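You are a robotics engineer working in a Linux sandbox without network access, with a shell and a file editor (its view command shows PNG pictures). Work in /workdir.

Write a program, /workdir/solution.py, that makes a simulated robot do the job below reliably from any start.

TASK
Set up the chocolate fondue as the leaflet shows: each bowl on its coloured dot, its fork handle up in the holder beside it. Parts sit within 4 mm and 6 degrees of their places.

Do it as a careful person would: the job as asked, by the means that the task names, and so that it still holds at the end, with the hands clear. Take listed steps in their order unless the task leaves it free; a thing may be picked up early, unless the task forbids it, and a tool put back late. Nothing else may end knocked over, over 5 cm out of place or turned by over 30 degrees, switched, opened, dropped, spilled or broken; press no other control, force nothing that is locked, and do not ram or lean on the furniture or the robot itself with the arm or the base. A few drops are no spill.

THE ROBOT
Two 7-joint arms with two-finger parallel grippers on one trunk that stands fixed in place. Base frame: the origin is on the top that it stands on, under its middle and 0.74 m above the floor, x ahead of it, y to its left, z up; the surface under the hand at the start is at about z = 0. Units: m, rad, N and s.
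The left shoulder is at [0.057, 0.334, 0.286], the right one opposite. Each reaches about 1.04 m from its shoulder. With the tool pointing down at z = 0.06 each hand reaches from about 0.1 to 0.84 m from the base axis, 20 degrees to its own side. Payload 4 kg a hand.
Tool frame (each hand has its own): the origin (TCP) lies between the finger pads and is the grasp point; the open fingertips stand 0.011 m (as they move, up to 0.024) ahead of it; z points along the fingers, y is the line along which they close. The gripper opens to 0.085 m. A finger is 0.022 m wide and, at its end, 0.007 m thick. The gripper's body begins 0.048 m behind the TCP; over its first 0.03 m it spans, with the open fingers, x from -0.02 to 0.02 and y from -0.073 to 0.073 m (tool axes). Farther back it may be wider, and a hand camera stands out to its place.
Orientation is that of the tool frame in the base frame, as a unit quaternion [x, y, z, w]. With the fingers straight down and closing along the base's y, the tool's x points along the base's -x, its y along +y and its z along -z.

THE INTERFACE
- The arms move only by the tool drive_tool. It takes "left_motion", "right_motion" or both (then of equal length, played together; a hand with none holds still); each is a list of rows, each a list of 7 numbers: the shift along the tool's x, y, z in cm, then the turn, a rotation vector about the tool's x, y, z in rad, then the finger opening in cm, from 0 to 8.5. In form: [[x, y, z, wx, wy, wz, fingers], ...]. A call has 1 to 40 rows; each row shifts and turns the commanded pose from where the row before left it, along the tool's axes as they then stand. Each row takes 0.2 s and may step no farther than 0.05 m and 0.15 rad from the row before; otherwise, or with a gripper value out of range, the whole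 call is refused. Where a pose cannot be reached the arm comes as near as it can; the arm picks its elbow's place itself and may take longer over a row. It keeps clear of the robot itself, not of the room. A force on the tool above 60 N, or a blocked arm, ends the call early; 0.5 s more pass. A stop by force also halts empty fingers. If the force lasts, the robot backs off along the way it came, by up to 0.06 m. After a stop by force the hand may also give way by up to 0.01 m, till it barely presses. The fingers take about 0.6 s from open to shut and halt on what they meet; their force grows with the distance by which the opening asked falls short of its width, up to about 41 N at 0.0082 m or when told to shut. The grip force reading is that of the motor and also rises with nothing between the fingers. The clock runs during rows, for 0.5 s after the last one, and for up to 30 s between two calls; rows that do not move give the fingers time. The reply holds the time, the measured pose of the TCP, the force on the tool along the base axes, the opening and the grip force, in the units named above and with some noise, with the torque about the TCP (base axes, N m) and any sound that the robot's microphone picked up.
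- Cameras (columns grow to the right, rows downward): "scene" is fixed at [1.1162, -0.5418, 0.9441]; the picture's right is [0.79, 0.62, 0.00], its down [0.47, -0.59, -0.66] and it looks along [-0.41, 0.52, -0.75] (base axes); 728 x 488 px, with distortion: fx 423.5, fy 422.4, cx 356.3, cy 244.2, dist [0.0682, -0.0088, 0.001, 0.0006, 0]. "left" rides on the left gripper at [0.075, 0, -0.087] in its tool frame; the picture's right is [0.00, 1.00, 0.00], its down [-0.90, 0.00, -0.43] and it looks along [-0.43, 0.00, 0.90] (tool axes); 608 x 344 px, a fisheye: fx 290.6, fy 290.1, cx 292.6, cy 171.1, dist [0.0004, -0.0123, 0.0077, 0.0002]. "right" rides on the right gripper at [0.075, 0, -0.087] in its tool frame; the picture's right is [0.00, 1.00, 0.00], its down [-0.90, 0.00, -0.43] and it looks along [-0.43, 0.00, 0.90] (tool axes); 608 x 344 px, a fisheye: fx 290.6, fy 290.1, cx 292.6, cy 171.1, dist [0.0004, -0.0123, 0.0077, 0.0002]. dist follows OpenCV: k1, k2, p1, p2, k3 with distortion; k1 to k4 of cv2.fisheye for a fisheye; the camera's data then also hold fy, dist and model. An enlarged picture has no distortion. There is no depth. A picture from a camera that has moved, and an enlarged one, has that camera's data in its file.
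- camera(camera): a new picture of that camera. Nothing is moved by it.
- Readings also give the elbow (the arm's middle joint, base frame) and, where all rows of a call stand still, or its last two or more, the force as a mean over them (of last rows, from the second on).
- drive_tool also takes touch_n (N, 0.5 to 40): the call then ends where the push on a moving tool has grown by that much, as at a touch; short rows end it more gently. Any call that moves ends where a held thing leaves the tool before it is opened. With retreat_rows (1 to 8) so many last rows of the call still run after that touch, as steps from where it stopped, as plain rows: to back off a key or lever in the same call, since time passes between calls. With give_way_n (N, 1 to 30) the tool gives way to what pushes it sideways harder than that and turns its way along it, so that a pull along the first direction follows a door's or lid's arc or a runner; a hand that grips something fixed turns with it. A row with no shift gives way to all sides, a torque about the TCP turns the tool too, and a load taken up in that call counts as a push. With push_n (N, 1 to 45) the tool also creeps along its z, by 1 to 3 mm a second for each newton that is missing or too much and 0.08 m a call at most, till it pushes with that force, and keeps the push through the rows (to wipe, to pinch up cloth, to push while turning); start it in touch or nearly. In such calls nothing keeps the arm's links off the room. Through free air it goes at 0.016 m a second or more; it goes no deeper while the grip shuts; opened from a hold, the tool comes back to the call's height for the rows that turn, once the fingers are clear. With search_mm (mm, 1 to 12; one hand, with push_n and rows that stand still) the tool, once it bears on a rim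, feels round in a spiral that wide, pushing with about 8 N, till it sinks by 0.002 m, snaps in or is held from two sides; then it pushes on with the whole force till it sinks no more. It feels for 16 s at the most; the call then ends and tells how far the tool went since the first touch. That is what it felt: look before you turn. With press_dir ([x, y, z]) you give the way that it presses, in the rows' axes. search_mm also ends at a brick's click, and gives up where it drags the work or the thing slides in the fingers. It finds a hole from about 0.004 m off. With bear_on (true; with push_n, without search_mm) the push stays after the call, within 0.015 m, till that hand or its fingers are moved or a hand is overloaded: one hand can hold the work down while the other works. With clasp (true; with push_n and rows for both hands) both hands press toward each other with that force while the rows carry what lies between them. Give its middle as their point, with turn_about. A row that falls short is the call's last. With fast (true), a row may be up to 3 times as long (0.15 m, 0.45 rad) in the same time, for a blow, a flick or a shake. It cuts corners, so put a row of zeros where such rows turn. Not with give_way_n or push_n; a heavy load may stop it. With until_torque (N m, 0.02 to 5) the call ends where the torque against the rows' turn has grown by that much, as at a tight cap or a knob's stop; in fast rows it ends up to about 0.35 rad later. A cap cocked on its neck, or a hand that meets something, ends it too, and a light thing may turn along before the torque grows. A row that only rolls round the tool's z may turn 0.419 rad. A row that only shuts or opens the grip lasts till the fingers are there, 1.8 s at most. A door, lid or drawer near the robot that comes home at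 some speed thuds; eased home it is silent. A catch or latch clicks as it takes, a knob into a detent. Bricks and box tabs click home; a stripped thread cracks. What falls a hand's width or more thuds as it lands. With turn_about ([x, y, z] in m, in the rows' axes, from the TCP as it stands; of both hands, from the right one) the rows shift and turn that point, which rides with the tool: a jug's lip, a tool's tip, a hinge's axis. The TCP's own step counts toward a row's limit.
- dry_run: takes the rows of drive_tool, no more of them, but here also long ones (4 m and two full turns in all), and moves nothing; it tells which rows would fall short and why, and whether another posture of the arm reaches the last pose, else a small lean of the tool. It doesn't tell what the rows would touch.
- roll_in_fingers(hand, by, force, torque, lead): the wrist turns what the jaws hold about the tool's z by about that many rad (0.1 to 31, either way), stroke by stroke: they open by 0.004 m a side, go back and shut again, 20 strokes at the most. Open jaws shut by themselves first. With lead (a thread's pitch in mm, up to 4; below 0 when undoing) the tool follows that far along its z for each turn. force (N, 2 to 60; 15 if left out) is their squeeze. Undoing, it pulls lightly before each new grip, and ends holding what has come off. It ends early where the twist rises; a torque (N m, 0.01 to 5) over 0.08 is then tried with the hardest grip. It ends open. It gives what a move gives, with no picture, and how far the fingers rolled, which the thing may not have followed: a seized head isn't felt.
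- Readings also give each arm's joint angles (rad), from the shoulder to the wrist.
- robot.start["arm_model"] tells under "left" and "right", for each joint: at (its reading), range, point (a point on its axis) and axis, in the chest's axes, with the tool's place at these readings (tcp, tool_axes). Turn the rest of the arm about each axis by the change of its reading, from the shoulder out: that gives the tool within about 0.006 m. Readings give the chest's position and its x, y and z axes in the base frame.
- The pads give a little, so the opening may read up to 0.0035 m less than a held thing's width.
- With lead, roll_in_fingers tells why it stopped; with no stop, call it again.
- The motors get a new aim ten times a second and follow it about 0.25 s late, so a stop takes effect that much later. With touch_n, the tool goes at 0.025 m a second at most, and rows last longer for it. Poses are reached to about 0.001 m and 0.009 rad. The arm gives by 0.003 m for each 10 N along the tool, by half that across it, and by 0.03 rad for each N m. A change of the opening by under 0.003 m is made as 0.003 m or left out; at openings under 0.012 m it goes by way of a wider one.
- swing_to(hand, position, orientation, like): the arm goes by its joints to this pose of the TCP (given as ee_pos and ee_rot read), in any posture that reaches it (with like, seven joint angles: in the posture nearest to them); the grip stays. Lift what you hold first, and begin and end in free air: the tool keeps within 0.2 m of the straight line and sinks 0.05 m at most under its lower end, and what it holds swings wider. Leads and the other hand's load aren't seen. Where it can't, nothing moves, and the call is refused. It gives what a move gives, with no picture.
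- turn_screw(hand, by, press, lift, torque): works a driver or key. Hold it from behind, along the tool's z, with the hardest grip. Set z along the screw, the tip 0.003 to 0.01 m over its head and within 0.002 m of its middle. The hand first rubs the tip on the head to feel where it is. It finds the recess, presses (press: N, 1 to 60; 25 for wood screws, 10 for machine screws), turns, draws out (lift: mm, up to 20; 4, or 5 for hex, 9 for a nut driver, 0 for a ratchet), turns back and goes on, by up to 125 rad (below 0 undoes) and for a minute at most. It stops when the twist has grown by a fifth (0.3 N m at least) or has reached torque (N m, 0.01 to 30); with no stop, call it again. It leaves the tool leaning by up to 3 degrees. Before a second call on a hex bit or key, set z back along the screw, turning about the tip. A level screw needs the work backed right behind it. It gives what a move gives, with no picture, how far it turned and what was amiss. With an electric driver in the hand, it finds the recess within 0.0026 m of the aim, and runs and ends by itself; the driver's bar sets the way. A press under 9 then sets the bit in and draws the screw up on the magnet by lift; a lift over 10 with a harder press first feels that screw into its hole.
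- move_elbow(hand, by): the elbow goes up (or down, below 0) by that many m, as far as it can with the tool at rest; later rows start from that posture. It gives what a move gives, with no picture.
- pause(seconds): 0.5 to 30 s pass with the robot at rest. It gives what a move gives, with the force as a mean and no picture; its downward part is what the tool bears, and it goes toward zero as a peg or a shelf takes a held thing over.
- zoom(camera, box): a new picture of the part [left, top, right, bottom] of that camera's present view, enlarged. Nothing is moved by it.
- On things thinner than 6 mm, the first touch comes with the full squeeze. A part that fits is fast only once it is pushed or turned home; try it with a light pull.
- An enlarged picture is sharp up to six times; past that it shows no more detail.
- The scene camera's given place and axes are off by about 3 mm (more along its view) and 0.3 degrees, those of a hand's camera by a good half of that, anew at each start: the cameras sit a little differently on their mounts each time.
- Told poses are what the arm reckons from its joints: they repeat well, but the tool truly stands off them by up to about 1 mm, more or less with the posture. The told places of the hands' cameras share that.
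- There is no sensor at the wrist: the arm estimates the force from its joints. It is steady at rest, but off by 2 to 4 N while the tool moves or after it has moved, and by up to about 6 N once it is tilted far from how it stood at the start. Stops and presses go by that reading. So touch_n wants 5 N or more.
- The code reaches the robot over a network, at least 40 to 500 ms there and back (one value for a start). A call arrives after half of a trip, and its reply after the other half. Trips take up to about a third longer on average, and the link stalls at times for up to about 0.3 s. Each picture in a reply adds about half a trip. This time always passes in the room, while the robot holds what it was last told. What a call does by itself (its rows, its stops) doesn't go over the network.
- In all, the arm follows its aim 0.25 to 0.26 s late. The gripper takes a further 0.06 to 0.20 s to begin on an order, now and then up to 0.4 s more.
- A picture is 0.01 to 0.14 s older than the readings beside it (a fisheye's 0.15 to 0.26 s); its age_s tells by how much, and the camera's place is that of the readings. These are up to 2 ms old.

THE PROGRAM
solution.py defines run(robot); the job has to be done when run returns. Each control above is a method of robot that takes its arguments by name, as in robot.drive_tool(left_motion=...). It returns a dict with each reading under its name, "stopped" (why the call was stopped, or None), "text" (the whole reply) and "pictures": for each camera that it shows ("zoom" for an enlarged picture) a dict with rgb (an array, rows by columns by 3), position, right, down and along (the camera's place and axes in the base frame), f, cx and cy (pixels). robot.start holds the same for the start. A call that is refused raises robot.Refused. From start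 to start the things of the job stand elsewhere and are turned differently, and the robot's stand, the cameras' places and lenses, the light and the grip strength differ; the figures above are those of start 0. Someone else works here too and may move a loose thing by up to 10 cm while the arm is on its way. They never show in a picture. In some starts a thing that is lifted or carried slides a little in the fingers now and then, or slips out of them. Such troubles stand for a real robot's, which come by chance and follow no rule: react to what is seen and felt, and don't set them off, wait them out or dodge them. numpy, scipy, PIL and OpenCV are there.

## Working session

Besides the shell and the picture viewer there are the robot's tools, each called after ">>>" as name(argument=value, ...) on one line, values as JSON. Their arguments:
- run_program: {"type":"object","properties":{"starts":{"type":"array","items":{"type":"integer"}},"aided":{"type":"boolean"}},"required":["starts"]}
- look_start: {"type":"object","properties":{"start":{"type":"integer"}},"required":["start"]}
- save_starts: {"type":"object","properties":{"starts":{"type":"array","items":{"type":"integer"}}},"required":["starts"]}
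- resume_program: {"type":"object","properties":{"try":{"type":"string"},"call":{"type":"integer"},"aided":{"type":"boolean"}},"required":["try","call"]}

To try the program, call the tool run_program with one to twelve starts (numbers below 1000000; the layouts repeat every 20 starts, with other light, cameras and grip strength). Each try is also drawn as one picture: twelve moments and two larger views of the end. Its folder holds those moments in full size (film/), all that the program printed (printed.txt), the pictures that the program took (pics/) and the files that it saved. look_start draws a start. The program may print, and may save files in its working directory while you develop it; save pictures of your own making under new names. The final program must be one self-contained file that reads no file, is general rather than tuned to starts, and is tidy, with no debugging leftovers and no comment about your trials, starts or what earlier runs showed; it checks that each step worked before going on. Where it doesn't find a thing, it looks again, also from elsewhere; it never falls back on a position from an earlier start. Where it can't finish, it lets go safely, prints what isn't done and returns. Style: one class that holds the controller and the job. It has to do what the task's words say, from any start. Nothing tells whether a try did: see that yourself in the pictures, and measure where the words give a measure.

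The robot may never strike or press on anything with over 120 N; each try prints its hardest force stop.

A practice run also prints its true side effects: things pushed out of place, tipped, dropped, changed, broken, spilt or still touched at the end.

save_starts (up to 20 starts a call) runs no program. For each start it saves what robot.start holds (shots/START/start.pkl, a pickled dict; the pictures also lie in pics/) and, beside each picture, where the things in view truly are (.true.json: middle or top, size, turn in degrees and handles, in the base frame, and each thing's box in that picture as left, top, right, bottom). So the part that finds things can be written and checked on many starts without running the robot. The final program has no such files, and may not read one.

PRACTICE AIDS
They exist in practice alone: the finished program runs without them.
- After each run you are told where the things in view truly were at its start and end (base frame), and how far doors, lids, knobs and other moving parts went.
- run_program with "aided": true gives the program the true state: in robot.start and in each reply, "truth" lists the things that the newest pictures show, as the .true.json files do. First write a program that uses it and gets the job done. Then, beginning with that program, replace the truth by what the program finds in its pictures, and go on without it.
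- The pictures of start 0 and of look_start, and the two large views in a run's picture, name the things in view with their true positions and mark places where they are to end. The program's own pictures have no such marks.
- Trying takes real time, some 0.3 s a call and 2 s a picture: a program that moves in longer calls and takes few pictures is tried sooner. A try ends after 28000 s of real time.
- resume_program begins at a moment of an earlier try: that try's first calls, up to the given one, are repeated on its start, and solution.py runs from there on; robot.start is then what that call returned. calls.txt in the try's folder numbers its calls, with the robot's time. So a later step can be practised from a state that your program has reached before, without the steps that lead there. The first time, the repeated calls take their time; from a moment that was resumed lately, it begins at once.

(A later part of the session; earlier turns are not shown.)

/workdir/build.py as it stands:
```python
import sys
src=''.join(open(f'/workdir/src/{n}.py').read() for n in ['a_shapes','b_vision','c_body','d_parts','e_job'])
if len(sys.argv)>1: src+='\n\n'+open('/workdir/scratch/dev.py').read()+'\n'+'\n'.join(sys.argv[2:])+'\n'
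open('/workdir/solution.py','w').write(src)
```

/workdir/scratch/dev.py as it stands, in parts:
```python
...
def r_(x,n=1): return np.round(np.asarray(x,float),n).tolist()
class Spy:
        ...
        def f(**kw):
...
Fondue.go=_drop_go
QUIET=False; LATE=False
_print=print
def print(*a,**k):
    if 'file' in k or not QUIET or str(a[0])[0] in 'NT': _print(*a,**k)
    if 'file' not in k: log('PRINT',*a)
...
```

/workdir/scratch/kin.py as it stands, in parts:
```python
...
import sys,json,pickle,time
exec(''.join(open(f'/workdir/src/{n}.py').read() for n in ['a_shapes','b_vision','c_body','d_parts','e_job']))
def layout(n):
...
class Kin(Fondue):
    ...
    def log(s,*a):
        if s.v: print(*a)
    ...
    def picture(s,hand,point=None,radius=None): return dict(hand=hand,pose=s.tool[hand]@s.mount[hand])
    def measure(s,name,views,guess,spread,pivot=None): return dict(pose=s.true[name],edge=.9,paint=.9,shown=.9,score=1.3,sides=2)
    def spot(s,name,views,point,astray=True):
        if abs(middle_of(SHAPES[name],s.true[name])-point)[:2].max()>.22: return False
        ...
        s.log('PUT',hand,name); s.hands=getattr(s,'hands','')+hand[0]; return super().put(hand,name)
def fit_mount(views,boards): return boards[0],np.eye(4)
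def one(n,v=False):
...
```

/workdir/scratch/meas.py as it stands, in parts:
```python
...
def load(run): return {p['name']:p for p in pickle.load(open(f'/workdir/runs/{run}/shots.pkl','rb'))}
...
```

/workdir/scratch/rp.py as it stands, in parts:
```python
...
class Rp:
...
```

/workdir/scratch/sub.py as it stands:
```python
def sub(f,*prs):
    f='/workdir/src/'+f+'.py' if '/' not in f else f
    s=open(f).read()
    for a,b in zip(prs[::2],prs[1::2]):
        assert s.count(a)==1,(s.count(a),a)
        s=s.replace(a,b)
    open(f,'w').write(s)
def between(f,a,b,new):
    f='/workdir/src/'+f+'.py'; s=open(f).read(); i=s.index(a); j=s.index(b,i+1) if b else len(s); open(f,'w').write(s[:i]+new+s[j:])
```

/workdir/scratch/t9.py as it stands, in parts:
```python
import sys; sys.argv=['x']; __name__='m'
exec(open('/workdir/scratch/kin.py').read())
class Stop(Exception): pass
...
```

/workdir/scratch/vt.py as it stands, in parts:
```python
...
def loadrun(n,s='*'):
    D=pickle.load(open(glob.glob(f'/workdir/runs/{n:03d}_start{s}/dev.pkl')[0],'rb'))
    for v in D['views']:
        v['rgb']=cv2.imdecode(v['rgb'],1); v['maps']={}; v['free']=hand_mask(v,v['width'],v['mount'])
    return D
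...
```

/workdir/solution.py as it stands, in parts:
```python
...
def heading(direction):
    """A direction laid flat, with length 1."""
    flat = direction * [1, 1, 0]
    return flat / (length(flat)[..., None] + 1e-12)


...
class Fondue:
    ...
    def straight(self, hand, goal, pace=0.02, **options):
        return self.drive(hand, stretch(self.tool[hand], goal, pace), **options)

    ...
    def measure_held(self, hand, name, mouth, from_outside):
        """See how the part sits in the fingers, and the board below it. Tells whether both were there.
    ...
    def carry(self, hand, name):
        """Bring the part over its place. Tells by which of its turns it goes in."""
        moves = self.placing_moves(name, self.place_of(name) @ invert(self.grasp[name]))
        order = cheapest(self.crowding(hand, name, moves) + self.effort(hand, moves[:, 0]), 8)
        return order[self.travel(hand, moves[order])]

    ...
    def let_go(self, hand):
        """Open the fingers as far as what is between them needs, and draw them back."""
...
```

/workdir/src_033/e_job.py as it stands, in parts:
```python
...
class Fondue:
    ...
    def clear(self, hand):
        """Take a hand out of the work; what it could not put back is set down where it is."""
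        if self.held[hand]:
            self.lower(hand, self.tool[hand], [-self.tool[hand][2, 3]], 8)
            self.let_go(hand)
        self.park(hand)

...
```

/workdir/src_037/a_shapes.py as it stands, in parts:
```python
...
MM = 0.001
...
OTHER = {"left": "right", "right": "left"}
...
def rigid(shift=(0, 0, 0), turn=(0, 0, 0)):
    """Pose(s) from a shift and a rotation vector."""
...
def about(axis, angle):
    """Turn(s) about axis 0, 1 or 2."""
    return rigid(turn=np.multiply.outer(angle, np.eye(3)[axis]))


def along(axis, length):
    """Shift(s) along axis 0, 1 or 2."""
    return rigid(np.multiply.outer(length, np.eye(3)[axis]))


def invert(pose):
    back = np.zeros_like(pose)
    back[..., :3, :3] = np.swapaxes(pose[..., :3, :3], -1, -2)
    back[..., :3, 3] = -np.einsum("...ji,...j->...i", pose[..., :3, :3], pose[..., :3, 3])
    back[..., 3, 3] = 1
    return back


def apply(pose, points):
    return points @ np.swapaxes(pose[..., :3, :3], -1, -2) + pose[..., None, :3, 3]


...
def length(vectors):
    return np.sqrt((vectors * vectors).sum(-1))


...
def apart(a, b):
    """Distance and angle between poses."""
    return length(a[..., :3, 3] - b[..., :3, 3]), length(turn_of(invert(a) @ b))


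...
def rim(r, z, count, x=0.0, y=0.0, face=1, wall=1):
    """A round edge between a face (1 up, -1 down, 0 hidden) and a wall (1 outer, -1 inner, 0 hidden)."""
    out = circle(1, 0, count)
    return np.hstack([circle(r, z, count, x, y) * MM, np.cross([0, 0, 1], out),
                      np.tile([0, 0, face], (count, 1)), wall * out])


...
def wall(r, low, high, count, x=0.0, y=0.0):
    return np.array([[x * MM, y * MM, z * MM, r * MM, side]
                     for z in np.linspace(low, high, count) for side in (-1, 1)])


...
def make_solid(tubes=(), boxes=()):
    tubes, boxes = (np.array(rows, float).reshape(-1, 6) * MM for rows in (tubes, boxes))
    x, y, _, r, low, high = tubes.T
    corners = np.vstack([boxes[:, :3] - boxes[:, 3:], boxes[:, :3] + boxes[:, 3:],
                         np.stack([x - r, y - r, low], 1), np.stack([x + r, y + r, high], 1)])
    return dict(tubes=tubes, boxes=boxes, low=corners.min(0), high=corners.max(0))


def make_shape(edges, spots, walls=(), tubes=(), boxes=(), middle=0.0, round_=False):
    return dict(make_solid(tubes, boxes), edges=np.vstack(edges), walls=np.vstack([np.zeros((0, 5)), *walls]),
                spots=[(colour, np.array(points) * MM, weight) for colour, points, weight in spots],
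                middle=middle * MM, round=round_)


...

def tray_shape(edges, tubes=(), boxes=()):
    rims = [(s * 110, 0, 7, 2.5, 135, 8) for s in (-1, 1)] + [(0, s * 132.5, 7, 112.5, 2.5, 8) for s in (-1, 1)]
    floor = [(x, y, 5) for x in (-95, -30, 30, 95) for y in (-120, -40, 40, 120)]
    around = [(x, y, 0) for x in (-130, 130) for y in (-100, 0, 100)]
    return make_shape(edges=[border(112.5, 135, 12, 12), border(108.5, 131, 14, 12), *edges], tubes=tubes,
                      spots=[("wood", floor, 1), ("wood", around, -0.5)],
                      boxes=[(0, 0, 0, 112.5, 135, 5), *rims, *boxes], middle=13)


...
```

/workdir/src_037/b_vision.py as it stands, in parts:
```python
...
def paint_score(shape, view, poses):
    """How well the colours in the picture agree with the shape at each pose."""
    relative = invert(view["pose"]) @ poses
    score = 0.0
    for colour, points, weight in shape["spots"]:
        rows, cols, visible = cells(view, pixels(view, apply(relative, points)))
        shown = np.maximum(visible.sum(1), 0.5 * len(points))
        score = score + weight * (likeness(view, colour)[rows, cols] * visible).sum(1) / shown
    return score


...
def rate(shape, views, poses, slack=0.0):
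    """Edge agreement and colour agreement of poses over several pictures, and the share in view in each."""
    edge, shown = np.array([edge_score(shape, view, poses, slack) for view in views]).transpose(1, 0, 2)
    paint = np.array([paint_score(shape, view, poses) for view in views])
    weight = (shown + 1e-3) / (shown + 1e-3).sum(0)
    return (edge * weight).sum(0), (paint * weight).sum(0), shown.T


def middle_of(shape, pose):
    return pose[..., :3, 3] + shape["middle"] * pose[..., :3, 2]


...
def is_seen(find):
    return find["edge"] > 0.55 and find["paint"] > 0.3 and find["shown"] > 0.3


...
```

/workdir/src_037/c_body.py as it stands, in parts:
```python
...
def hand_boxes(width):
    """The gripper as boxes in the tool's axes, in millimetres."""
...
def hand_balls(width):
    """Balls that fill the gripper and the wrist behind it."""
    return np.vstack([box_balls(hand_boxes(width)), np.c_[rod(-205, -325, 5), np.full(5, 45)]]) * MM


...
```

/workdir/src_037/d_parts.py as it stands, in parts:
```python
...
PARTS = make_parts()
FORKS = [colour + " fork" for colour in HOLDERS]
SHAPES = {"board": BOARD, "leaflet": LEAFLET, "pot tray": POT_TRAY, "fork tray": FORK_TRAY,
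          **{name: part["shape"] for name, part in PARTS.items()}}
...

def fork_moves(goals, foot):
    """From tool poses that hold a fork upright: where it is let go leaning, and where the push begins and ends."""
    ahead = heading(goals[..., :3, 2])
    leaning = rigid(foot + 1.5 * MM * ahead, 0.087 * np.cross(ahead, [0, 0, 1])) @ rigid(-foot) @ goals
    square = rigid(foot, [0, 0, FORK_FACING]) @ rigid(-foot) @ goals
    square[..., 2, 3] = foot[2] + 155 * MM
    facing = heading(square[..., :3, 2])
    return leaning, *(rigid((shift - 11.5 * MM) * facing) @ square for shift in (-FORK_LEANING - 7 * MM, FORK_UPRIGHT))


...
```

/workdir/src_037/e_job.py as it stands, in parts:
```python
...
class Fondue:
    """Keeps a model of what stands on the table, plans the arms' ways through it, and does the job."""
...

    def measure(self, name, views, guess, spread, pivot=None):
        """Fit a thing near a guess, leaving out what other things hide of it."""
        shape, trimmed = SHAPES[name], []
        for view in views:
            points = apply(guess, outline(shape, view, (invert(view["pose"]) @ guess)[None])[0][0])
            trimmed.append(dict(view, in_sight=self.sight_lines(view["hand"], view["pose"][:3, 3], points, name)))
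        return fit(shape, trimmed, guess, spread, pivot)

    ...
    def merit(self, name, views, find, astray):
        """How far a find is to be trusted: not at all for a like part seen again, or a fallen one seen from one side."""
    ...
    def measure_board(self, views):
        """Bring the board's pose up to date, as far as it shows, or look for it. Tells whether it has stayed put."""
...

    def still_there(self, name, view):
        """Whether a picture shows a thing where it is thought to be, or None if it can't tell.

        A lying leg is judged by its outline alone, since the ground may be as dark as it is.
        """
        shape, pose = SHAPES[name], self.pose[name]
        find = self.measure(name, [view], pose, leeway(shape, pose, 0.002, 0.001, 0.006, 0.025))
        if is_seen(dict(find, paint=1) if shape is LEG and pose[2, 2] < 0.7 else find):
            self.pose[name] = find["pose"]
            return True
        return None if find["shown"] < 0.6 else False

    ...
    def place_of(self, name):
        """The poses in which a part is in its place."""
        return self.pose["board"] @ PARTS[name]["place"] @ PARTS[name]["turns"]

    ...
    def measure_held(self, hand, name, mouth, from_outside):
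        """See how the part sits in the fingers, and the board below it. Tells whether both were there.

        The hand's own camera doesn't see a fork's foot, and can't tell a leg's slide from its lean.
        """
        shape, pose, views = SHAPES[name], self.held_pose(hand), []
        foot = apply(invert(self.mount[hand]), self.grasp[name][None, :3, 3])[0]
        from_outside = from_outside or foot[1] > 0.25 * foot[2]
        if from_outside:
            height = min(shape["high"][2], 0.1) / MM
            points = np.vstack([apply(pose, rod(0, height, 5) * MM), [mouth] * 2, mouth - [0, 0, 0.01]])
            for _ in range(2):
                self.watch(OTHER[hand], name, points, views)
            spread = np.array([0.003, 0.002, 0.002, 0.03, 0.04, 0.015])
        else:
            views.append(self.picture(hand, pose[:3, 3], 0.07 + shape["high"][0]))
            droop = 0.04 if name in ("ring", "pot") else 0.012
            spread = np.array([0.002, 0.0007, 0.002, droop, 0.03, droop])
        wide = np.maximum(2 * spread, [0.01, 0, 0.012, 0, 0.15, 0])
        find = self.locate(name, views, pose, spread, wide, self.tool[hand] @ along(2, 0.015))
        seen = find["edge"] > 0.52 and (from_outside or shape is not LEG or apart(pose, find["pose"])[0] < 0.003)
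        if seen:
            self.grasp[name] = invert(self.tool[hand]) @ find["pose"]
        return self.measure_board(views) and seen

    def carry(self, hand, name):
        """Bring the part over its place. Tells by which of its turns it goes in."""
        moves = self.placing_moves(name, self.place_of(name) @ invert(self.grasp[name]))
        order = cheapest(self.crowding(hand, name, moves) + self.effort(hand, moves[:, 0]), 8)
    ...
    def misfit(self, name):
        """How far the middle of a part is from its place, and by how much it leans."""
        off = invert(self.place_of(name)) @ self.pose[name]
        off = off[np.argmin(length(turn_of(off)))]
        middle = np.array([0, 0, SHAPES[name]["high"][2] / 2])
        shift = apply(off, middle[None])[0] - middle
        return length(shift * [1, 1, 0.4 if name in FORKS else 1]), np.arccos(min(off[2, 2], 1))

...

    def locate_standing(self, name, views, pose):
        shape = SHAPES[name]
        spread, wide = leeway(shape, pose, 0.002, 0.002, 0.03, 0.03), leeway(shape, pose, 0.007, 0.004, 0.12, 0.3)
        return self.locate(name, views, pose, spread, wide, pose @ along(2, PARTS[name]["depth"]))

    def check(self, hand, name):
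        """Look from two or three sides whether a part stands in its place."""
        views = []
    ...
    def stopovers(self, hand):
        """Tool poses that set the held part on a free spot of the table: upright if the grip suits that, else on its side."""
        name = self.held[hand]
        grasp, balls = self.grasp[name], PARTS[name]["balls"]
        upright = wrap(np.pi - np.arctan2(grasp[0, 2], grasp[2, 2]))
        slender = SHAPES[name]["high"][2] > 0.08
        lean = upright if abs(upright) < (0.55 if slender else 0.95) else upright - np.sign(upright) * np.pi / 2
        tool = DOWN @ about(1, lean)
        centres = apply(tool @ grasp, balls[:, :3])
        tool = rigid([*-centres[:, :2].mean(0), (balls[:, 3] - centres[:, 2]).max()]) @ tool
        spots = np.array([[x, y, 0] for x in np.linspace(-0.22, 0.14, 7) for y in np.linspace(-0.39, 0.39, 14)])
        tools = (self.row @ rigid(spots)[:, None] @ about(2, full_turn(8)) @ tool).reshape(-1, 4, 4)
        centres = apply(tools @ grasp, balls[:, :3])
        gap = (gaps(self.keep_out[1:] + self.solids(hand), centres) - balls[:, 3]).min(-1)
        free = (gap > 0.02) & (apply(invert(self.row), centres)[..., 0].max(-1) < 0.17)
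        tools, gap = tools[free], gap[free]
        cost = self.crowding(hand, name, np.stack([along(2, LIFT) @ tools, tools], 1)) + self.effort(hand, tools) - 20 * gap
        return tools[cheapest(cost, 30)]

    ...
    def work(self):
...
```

View /workdir/scratch/a.png

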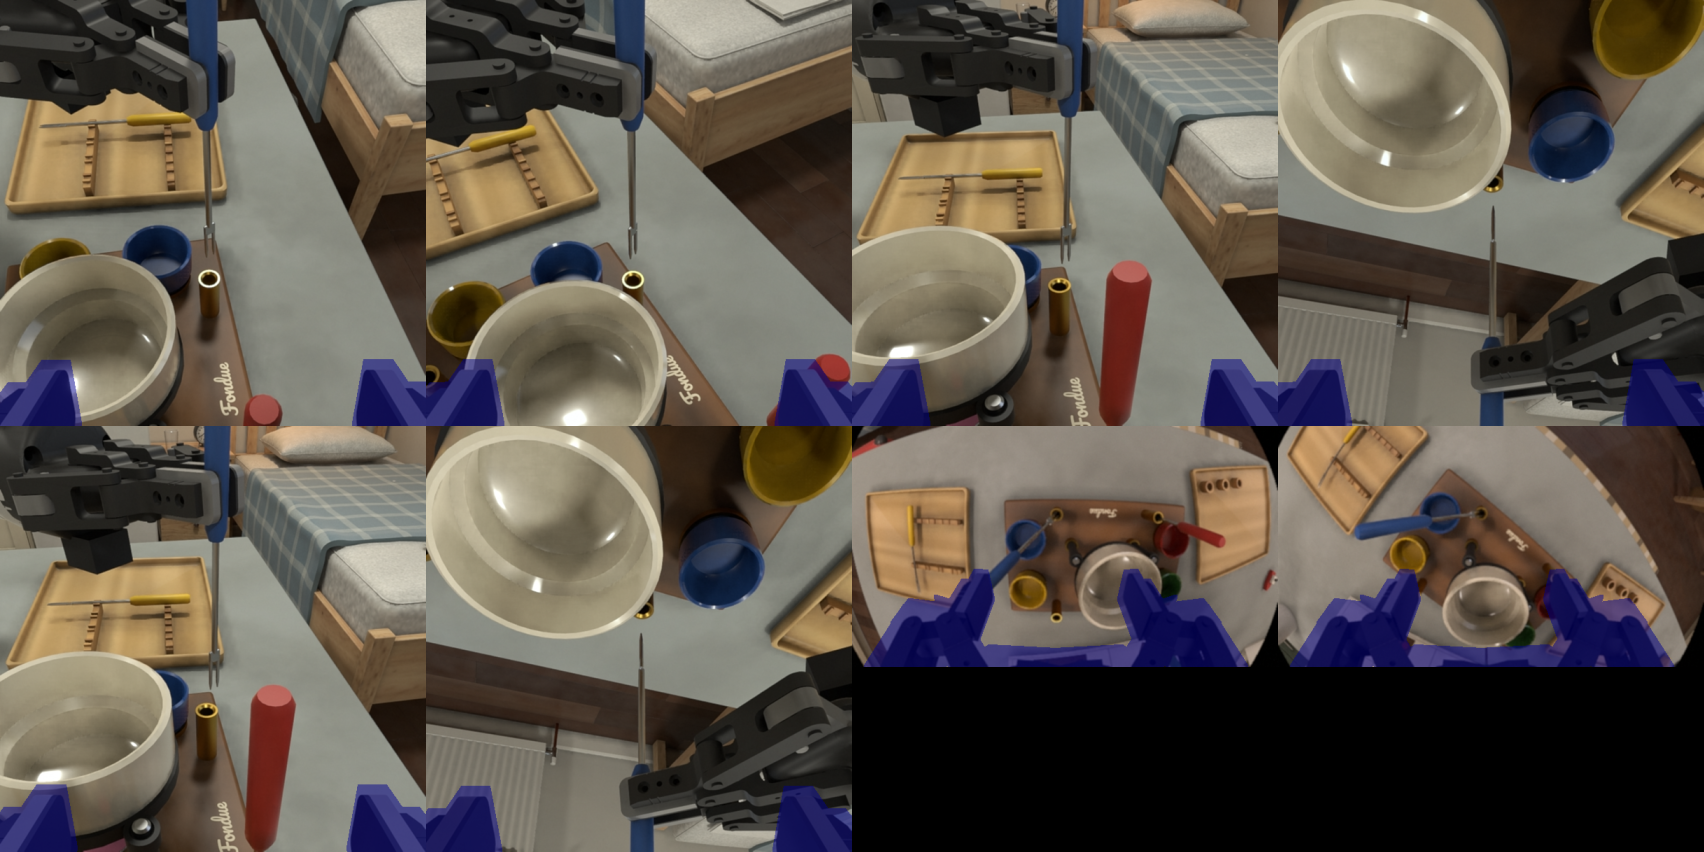

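```bash
cd /workdir/scratch; cat > ed.py <<'E'
from sub import *
sub('a_shapes','''def tray_shape(edges''','''def holder_shape(at):
    """One of the board's fork holders by itself, in the board's axes."""
    return make_shape(edges=[rim(8, 63, 24, *at, wall=0), rim(4.9, 61.4, 16, *at, wall=0), rim(8, 18, 16, *at, face=0)],
                      walls=[wall(7.9, 22, 59, 12, *at)], spots=[], tubes=[(*at, 5, 8, 18, 63)])


def tray_shape(edges''')
sub('b_vision','''    score = 0.0
    for colour''','''    score = np.zeros(len(poses))
    for colour''','''        score = score + weight * (likeness''','''        score += weight * (likeness''')
sub('d_parts','''def fork_moves(goals, foot):''','''def fork_leans():
    """A fork's poses in its holder, from its place; the more it leans, the less deep it is caught."""
    ticks = np.linspace(-0.8, 0.8, 41)
    leans = np.stack(np.meshgrid(ticks, ticks, [0.0]), -1).reshape(-1, 3)
    depths = np.interp(length(leans), [0.16, 0.3, 0.6, 1.1], [45, 25, 12, 6])
    return rigid([0, 0, 45 * MM], leans) @ along(2, -depths * MM)


def fork_moves(goals, foot):''')
sub('e_job','''    def measure(self, name, views, guess, spread, pivot=None):
        """Fit a thing near a guess, leaving out what other things hide of it."""
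        shape, trimmed = SHAPES[name], []''','''    def measure(self, name, views, guess, spread, pivot=None, piece=None):
        """Fit a thing, or a piece of it, near a guess, leaving out what other things hide of it."""
        shape, trimmed = piece or SHAPES[name], []''',
'''    def still_there(self, name, view):''','''    def line_up(self, name, views):
        """Correct the camera's pose in pictures of a fork by where each of them shows the holder."""
        board, holder = self.pose["board"], holder_shape(PARTS[name]["place"][:2, 3] / MM)
        for view in views:
            find = self.measure("board", [view], board, [0.001, 0.001, 0, 0.012, 0.012, 0], view["pose"], holder)
            if find["edge"] > 0.5:
                view["pose"] = board @ invert(find["pose"]) @ view["pose"]

    def still_there(self, name, view):''',
'''        wide = np.maximum(2 * spread, [0.01, 0, 0.012, 0, 0.15, 0])
''','''        stayed = self.measure_board(views)
        if name in FORKS:
            self.line_up(name, views)
        wide = np.maximum(2 * spread, [0.01, 0, 0.012, 0, 0.15, 0])
''','''        return self.measure_board(views) and seen''','''        return stayed and seen''',
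'''    def locate_standing(self, name, views, pose):
        shape = SHAPES[name]
''','''    def locate_standing(self, name, views, pose):
        """Fit a part that is thought to stand in its place; a fork may lean any way in its holder."""
        shape = SHAPES[name]
        if name in FORKS:
            poses = self.place_of(name)[0] @ fork_leans()
            pose = poses[np.argmax(sum(rate(shape, views, poses, 0.002)[:2]))]
''','''            self.measure_board(views)
            find = self.locate_standing(name, views, self.pose[name])
            if is_seen(find):''','''            self.measure_board(views)
            if name in FORKS:
                self.line_up(name, views)
            find = self.locate_standing(name, views, self.pose[name])
            if is_seen(find):''',
'''        centres = apply(tool @ grasp, balls[:, :3])
        tool = rigid([*-centres[:, :2].mean(0), (balls[:, 3] - centres[:, 2]).max()]) @ tool
''','''        centres, fingers = apply(tool @ grasp, balls[:, :3]), hand_balls(PARTS[name]["width"])
        height = max(*(balls[:, 3] - centres[:, 2]), *(fingers[:, 3] - apply(tool, fingers[:, :3])[:, 2]))
        tool = rigid([*-centres[:, :2].mean(0), height]) @ tool
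''')
sub('/workdir/scratch/kin.py','spread,pivot=None): return dict','spread,pivot=None,piece=None): return dict','def fit_mount(views,boards)','def rate(shape,views,poses,slack=0): return np.zeros(len(poses)),np.zeros(len(poses)),0\ndef fit_mount(views,boards)')
sub('/workdir/scratch/dev.py','''guess,spread,pivot=None):
''','''guess,spread,pivot=None,piece=None):
    if piece:
        c=(piece['low']+piece['high'])[None]/2; return log('  holder',views[0]['id'],'e%.2f s%.2f'%(r['edge'],r['shown']),r_(1000*(apply(r['pose'],c)-apply(guess,c))[0]))
''')
E
python3 ed.py; cat > t4.py <<'E'
from rp import *
r=Rp('037_start515',15,rigid([.58,-.01,0])); j=r.j; B=r.board
for n in list(PARTS)[:10]+['red fork','green fork']: j.pose[n]=j.place_of(n)[0]
j.solids=lambda hand,without=None: [(SHAPES[k],p) for k,p in j.pose.items() if k!=without]
n='blue fork'; P=j.place_of(n)[0]; ims=[]
for pair in [(421,423),(430,432),(457,459),(493,495)]:
    for al in (0,1):
        V=[r.view(c) for c in pair]; V0=[v['pose'] for v in V]
        if al: j.line_up(n,V)
        g=along(2,.07)@P; f=j.measure(n,V,g,[.006,.006,.008,.05,.05,0]); f=j.measure(n,V,f['pose'],[.002,.002,.004,.02,.02,0])
        print(pair,al,'e%.2f'%f['edge'],np.round(1000*(f['pose']-P)[:3,3],1),np.round(np.degrees(f['pose'][:2,2]),1),[np.round(np.degrees(apart(a,v['pose'])[1]),2) for a,v in zip(V0,V)])
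for cs in [(514,516),(519,521),(523,525),(529,531),(533,535),(687,689),(691,693),(736,738),(799,801),(799,801,803),(805,807),(814,817)]:
    V=[r.view(c) for c in cs]; t=time.time(); f=j.locate_standing(n,V,P); q=invert(P)@f['pose']
    print(cs,'e%.2f p%.2f s%.2f %d'%(f['edge'],f['paint'],f['shown'],f['sides']),np.round(1000*q[:3,3],1),'lean %.2f'%np.arccos(q[2,2]),np.round(q[:2,2],2),'depth %.1f'%(1000*(.045-q[2,3])/q[2,2]),'merit %.2f'%j.merit(n,V,f,True),'%.1fs'%(time.time()-t))
E
OMP_NUM_THREADS=1 python3 t4.py
```

```text
(421, 423) 0 e0.80 [-1.9  4.5 72.6] [-0.2 -0.6] [np.float64(0.0), np.float64(0.0)]
(421, 423) 1 e0.81 [ 1.1  1.3 72.3] [-0.6  0.1] [np.float64(0.75), np.float64(0.81)]
(430, 432) 0 e0.80 [ 0.3 -3.8 67. ] [0.5 0.7] [np.float64(0.0), np.float64(0.0)]
(430, 432) 1 e0.76 [ 4.3 -3.7 66.2] [0.1 0.9] [np.float64(0.79), np.float64(0.19)]
(457, 459) 0 e0.75 [ 1.   1.6 64.7] [ 0.7 -0.1] [np.float64(0.0), np.float64(0.0)]
(457, 459) 1 e0.77 [ 4.7  2.4 63.2] [ 0.1 -0.5] [np.float64(0.72), np.float64(0.21)]
(493, 495) 0 e0.76 [ 1.8  0.5 65. ] [0.4 0. ] [np.float64(0.0), np.float64(0.0)]
(493, 495) 1 e0.77 [ 5.7  2.4 63.4] [-0.2 -0.7] [np.float64(0.69), np.float64(0.22)]
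(514, 516) e0.73 p1.00 s0.99 2 [ 5.5 -3.9 34.6] lean 0.59 [-0.34  0.43] depth 12.5 merit 1.27 0.6s
(519, 521) e0.82 p0.97 s0.99 2 [ 4.  -3.6 37.1] lean 0.63 [-0.37  0.46] depth 9.7 merit 1.35 0.3s
(523, 525) e0.82 p0.84 s0.99 2 [ 0.4 -3.  34.6] lean 0.54 [-0.31  0.41] depth 12.2 merit 1.29 0.3s
(529, 531) e0.73 p0.60 s0.55 2 [ 1.5 -4.7 31.2] lean 0.54 [-0.32  0.4 ] depth 16.1 merit 1.04 0.6s
(533, 535) e0.86 p0.88 s0.75 1 [ 4.8 -5.9 32.7] lean 0.55 [-0.31  0.42] depth 14.4 merit 0.00 0.4s
(687, 689) e0.82 p1.00 s0.99 2 [ 1.6 -0.8 32.1] lean 0.43 [-0.26  0.32] depth 14.2 merit 1.34 0.3s
(691, 693) e0.84 p0.91 s0.99 2 [ 0.5 -2.7 31.7] lean 0.43 [-0.25  0.33] depth 14.6 merit 1.33 0.3s
(736, 738) e0.77 p0.90 s0.97 2 [ 5.3 -2.6 30.2] lean 0.42 [-0.27  0.31] depth 16.2 merit 1.26 0.3s
(799, 801) e0.75 p0.70 s0.99 2 [ 0.3  1.3 33.4] lean 0.40 [-0.25  0.29] depth 12.6 merit 1.18 0.8s
(799, 801, 803) e0.72 p0.76 s0.99 3 [ 0.5  0.5 32.7] lean 0.41 [-0.25  0.31] depth 13.4 merit 1.17 1.1s
(805, 807) e0.76 p0.95 s0.82 2 [ 0.5 -3.4 29.6] lean 0.44 [-0.23  0.36] depth 17.1 merit 1.25 0.3s
(814, 817) e0.80 p1.00 s0.99 2 [-2.6 -5.7 32.9] lean 0.43 [-0.2   0.37] depth 13.4 merit 1.35 0.7s
```

```bash
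cd /workdir/scratch; cat > ed.py <<'E'
from sub import *
between('d_parts','def fork_leans','def fork_moves','''def fork_leans():
    """A fork's poses in its holder, from its place; the less deep it is caught, the more it can lean."""
    ticks = np.linspace(-0.8, 0.8, 41)
    x, y, depths = np.reshape(np.meshgrid(ticks, ticks, [12, 23, 34, 45]), (3, -1))
    poses = rigid([0, 0, 45 * MM], np.c_[x, y, 0 * x]) @ along(2, -depths * MM)
    return poses[depths * np.hypot(x, y) < 9]


''')
E
python3 ed.py; OMP_NUM_THREADS=1 python3 t4.py | tail -12 | cut -c1-120; cat > hi.py <<'E'
from vt import *
class R: start=pickle.load(open('/workdir/shots/0/start.pkl','rb'))
def one(a):
    n,s=a; D=loadrun(n,s); j=Fondue(R); out=[]
    for i,m in enumerate(D['meas']):
        if m['name']!='board' or len(m['views'])<2: continue
        for name in FORKS:
            fk=[x for x in D['meas'][i:i+40] if x['views']==m['views'] and x['name']==name]
            if not fk or name not in m['pose']: continue
            V=[dict(D['views'][k]) for k in m['views']]; fish=V[0].get('model')=='fisheye'
            j.pose=dict(fk[0]['pose']); j.tool=V[-1]['tool']
            j.solids=lambda hand,without=None: [(make_solid(boxes=hand_boxes(.012)),j.tool[OTHER[hand]])]+[(SHAPES[k],p) for k,p in j.pose.items() if k!=without]
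            if not fish: j.line_up(name,V)
            f0=max((x['result'] for x in fk),key=lambda f:f['score']); f1=j.locate_standing(name,V,j.pose[name]); ms=[]
            for f in (f0,f1): j.pose[name]=f['pose']; ms.append(np.array(j.misfit(name))*[1000,57.3])
            out.append(dict(id=(n,s,i,name[:5]),fish=fish,f0=f0,f1=f1,m=ms))
            for v in V: v['maps'].clear()
    return out
if __name__=='__main__':
    from multiprocessing import Pool
    jobs=[(int(p.split('/')[-2][:3]),int(p.split('start')[1].split('/')[0])) for n in (30,31,32,33) for p in sorted(glob.glob(f'/workdir/runs/0{n}_start*/dev.pkl'))]
    r=sum(Pool(2).map(one,jobs,1),[]); pickle.dump(r,open('hi.pkl','wb'))
    def P(nm,a): print(nm,len(a),np.percentile(a,[0,1,10,50,90,99,100]).round(2))
    for fish in (0,1):
        q=[x for x in r if x['fish']==fish]; P('e0',[x['f0']['edge'] for x in q]); P('e1',[x['f1']['edge'] for x in q]); P('dmis',[x['m'][1][0]-x['m'][0][0] for x in q]); P('dlean',[x['m'][1][1]-x['m'][0][1] for x in q])
        for k in (0,1): P('upright misfit %d'%k,[x['m'][k][0] for x in q if x['m'][k][1]<3])
        for x in sorted(q,key=lambda x:x['f1']['edge']-x['f0']['edge'])[:5]: print(x['id'],'%.2f %.2f s%.2f'%(x['f0']['edge'],x['f1']['edge'],x['f1']['shown']),np.round(x['m'],1).tolist())
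E
time OMP_NUM_THREADS=1 python3 hi.py
```

```text
(514, 516) e0.73 p1.00 s0.99 2 [ 5.5 -3.9 34.6] lean 0.59 [-0.34  0.43] depth 12.5 merit 1.27 0.6s
(519, 521) e0.83 p0.97 s0.99 2 [ 4.2 -3.7 37.3] lean 0.63 [-0.37  0.46] depth 9.5 merit 1.36 0.3s
(523, 525) e0.82 p0.84 s0.99 2 [ 0.4 -2.9 34.6] lean 0.54 [-0.31  0.41] depth 12.1 merit 1.30 0.3s
(529, 531) e0.71 p0.60 s0.55 2 [ 4.3 -4.7 33.6] lean 0.56 [-0.34  0.4 ] depth 13.4 merit 1.03 0.6s
(533, 535) e0.85 p0.88 s0.75 1 [ 4.  -5.4 35.5] lean 0.57 [-0.32  0.44] depth 11.3 merit 0.00 0.4s
(687, 689) e0.83 p1.00 s0.99 2 [ 1.7 -0.4 32.2] lean 0.43 [-0.26  0.32] depth 14.0 merit 1.37 0.3s
(691, 693) e0.85 p0.91 s0.99 2 [ 0.4 -2.4 32.3] lean 0.43 [-0.25  0.33] depth 13.9 merit 1.36 0.3s
(736, 738) e0.78 p0.81 s0.95 2 [ 4.5 -2.8 31.6] lean 0.42 [-0.26  0.31] depth 14.7 merit 1.24 0.3s
(799, 801) e0.74 p0.70 s0.99 2 [-0.2 -0.8 34. ] lean 0.40 [-0.24  0.31] depth 11.9 merit 1.16 0.7s
(799, 801, 803) e0.71 p0.76 s0.99 3 [ 0.3  0.5 33.1] lean 0.41 [-0.25  0.31] depth 12.9 merit 1.15 1.0s
(805, 807) e0.76 p0.94 s0.80 2 [ 0.2 -2.5 31.3] lean 0.44 [-0.23  0.36] depth 15.1 merit 1.24 0.4s
(814, 817) e0.83 p1.00 s0.99 2 [ 0.1 -1.9 34.4] lean 0.42 [-0.23  0.34] depth 11.6 merit 1.37 0.3s
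e0 311 [0.68 0.7  0.74 0.78 0.84 0.86 0.88]
e1 311 [0.69 0.71 0.75 0.8  0.84 0.87 0.89]
dmis 311 [-1.79 -1.09 -0.65 -0.1   0.26  1.07  1.24]
dlean 311 [-0.57 -0.31 -0.05  0.06  0.24  0.47  0.58]
upright misfit 0 197 [1.18 1.59 2.39 3.19 4.28 4.98 5.32]
upright misfit 1 197 [1.35 1.43 2.51 3.05 3.8  4.56 4.6 ]
(32, 4, 643, 'green') 0.81 0.78 s0.99 [[3.3, 1.2], [3.3, 1.2]]
(32, 4, 646, 'green') 0.75 0.72 s0.99 [[9.6, 7.8], [9.4, 8.0]]
(32, 0, 674, 'red f') 0.84 0.81 s0.99 [[3.8, 2.2], [4.0, 2.3]]
(31, 28, 165, 'blue ') 0.78 0.75 s0.97 [[2.6, 1.1], [2.7, 1.3]]
(31, 302, 198, 'yello') 0.85 0.83 s0.95 [[3.6, 0.7], [2.5, 0.8]]
e0 129 [0.53 0.6  0.67 0.73 0.8  0.83 0.83]
e1 129 [0.5  0.53 0.65 0.72 0.79 0.82 0.82]
dmis 129 [-4.37 -3.05 -1.73 -0.34 -0.11 -0.04  1.13]
dlean 129 [-2.29 -1.33  0.08  0.3   0.82  2.36  2.43]
upright misfit 0 128 [1.46 1.71 2.38 3.3  4.54 5.71 6.5 ]
upright misfit 1 127 [0.71 0.72 1.86 2.72 3.72 4.17 5.45]
(32, 4, 676, 'green') 0.69 0.50 s0.99 [[4.3, 0.5], [5.5, 1.4]]
(30, 206, 178, 'red f') 0.74 0.69 s0.99 [[4.9, 0.7], [1.9, 1.9]]
(30, 206, 179, 'red f') 0.74 0.69 s0.99 [[4.9, 0.7], [1.9, 1.9]]
(30, 209, 191, 'red f') 0.70 0.67 s0.99 [[5.7, 1.6], [2.8, 1.6]]
(30, 209, 192, 'red f') 0.70 0.67 s0.99 [[5.7, 1.6], [2.8, 1.6]]
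real	2m20.736s
user	4m32.080s
sys	0m6.432s
```

```bash
cd /workdir/scratch; cat > hj.py <<'E'
from vt import *
r=pickle.load(open('hi.pkl','rb')); q=[x for x in r if x['fish']]; C={}; out=[]
for x in q:
    n,s,i,nm=x['id']
    if (n,s) not in C: C[n,s]=pickle.load(open(f'/workdir/runs/0{n}_start{s}/dev.pkl','rb'))['meas']
    name=[f for f in FORKS if f.startswith(nm)][0]; M=C[n,s]; P=[m for m in M[i:i+40] if m['name']==name][0]['pose'][name]
    out.append([1000*length(middle_of(SHAPES[name],x[k]['pose'])-middle_of(SHAPES[name],P))+10*(not is_seen(x[k])) for k in ('f0','f1')])
out=np.array(out); print((out>3).sum(0),len(out),np.percentile(out,[50,90,97],axis=0).round(1))
E
python3 hj.py; cat > kin4.py <<'E'
"""every fork is left caught in its holder's mouth once"""
from kin import *
class K(Kin):
    failed=()
    def tip(s,name):
        P=s.place_of(name)[0]; s.true[name]=P
        if name not in s.failed:
            s.failed+=(name,); l=s.random.uniform(.2,.62); s.true[name]=P@along(2,.045)@about(2,s.random.uniform(0,6.3))@about(1,l)@along(2,-.013); s.hands+='(%.1f)'%l
def one(n):
    import io,contextlib
    k=K(n); k.random=np.random.default_rng(n); out=io.StringIO()
    for p in list(PARTS)[:10]: k.true[p]=k.true['board']@PARTS[p]['place']
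    ready=k.get_ready
    def g():
        ready()
        for p in list(PARTS)[:10]: k.pose[p]=k.true[p]; k.done.add(p)
    k.get_ready=g
    with contextlib.redirect_stdout(out): k.work()
    return f"{n} {k.hands} {[l for l in out.getvalue().strip().splitlines() if 't stand in' not in l][-3:]} {[x for x in k.notes if 'strained' not in x and 'costly' not in x][:5]}"
if __name__=='__main__':
    from multiprocessing import Pool
    for r in Pool().imap(one,[int(a) for a in sys.argv[1:]] or [23,28]+[n for n in range(20) if n not in (3,8)]): print(r,flush=True)
E
time OMP_NUM_THREADS=1 timeout 550 python3 kin4.py 15 0 1 2 4 5
```

```text
[3 2] 129 [[0.9 1. ]
 [2.  2.1]
 [2.8 2.6]]
15 l(0.5)-90r75l(0.3)-90r-45l(0.4)-83l-60l(0.5)-112l68 ['The fondue is set up.'] ['tight right None blue fork']
0 l(0.5)-94r102l(0.2)-79r-18l(0.5)-79l-64l(0.5)-94l-94 ['The fondue is set up.'] []
1 l(0.4)-98r-53l(0.3)-90r-53l(0.5)-90l68l(0.5)-105r150 ['The fondue is set up.'] ['noway right None 6', 'tight right None green fork', 'noway right None 6', 'noway right None 6', 'tight left None yellow fork']
2 l(0.3)-100r103l(0.5)-92r103l(0.5)-100l-100l(0.3)-114r140 ['The fondue is set up.'] ['tight left None yellow fork']
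4 l(0.6)-103r123l(0.6)-88l-95l(0.5)-73l70l(0.5)-95r137 ['The fondue is set up.'] ['noway left None 6', 'noway left None 6']
5 l(0.5)-102r94l(0.4)-94r124l(0.2)-102l-64l(0.4)-124r146 ['The fondue is set up.'] []
real	1m53.308s
user	3m32.535s
sys	0m5.954s
```

```bash
cd /workdir/scratch; cat > ed.py <<'E'
from sub import *
sub('/workdir/scratch/dev.py','''QUIET=False; LATE=False
''','''QUIET=False; LATE=False; LODGE=[]; SETDOWN=[]
_stand=Fondue.stand_fork; _put=Fondue.put
def _lodge(self,hand,name,goal):
    if name not in LODGE: return _stand(self,hand,name,goal)
    LODGE.remove(name); foot=(goal@self.grasp[name])[:3,3]; self.straight(hand,along(2,.032)@goal,.004); m=foot+[0,0,.040]
    self.straight(hand,rigid(m,.14*np.cross(heading(goal[:3,2]),[0,0,1]))@rigid(-m)@self.tool[hand],.004); log('LODGE',name); self.let_go(hand)
def _sd(self,hand,name):
    if name not in SETDOWN: return _put(self,hand,name)
    SETDOWN.remove(name); t=self.carry(hand,name); self.measure_held(hand,name,self.place_of(name)[t][:3,3]+[0,0,PARTS[name]['depth']],0); raise RuntimeError('test set-down')
Fondue.stand_fork=_lodge; Fondue.put=_sd
''')
E
python3 ed.py; cd ..; python3 build.py dev "LODGE=['green fork','yellow fork']; SETDOWN=['red fork']; QUIET=True"; tail -3 solution.py; python3 -m py_compile solution.py; cd scratch; (OMP_NUM_THREADS=1 python3 kin4.py 6 7 9 10 11 12 13 14 16 17 18 19 23 28 > k4.txt 2>&1; TIPS=1 OMP_NUM_THREADS=1 python3 kin.py > k1.txt 2>&1) >/dev/null 2>&1 &
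```

```text
        pickle.dump(dict(views=VIEWS,meas=MEAS,pose=job.pose),open('dev.pkl','wb')); log('real',time.time()-T0,'cpu',time.process_time())

LODGE=['green fork','yellow fork']; SETDOWN=['red fork']; QUIET=True
```

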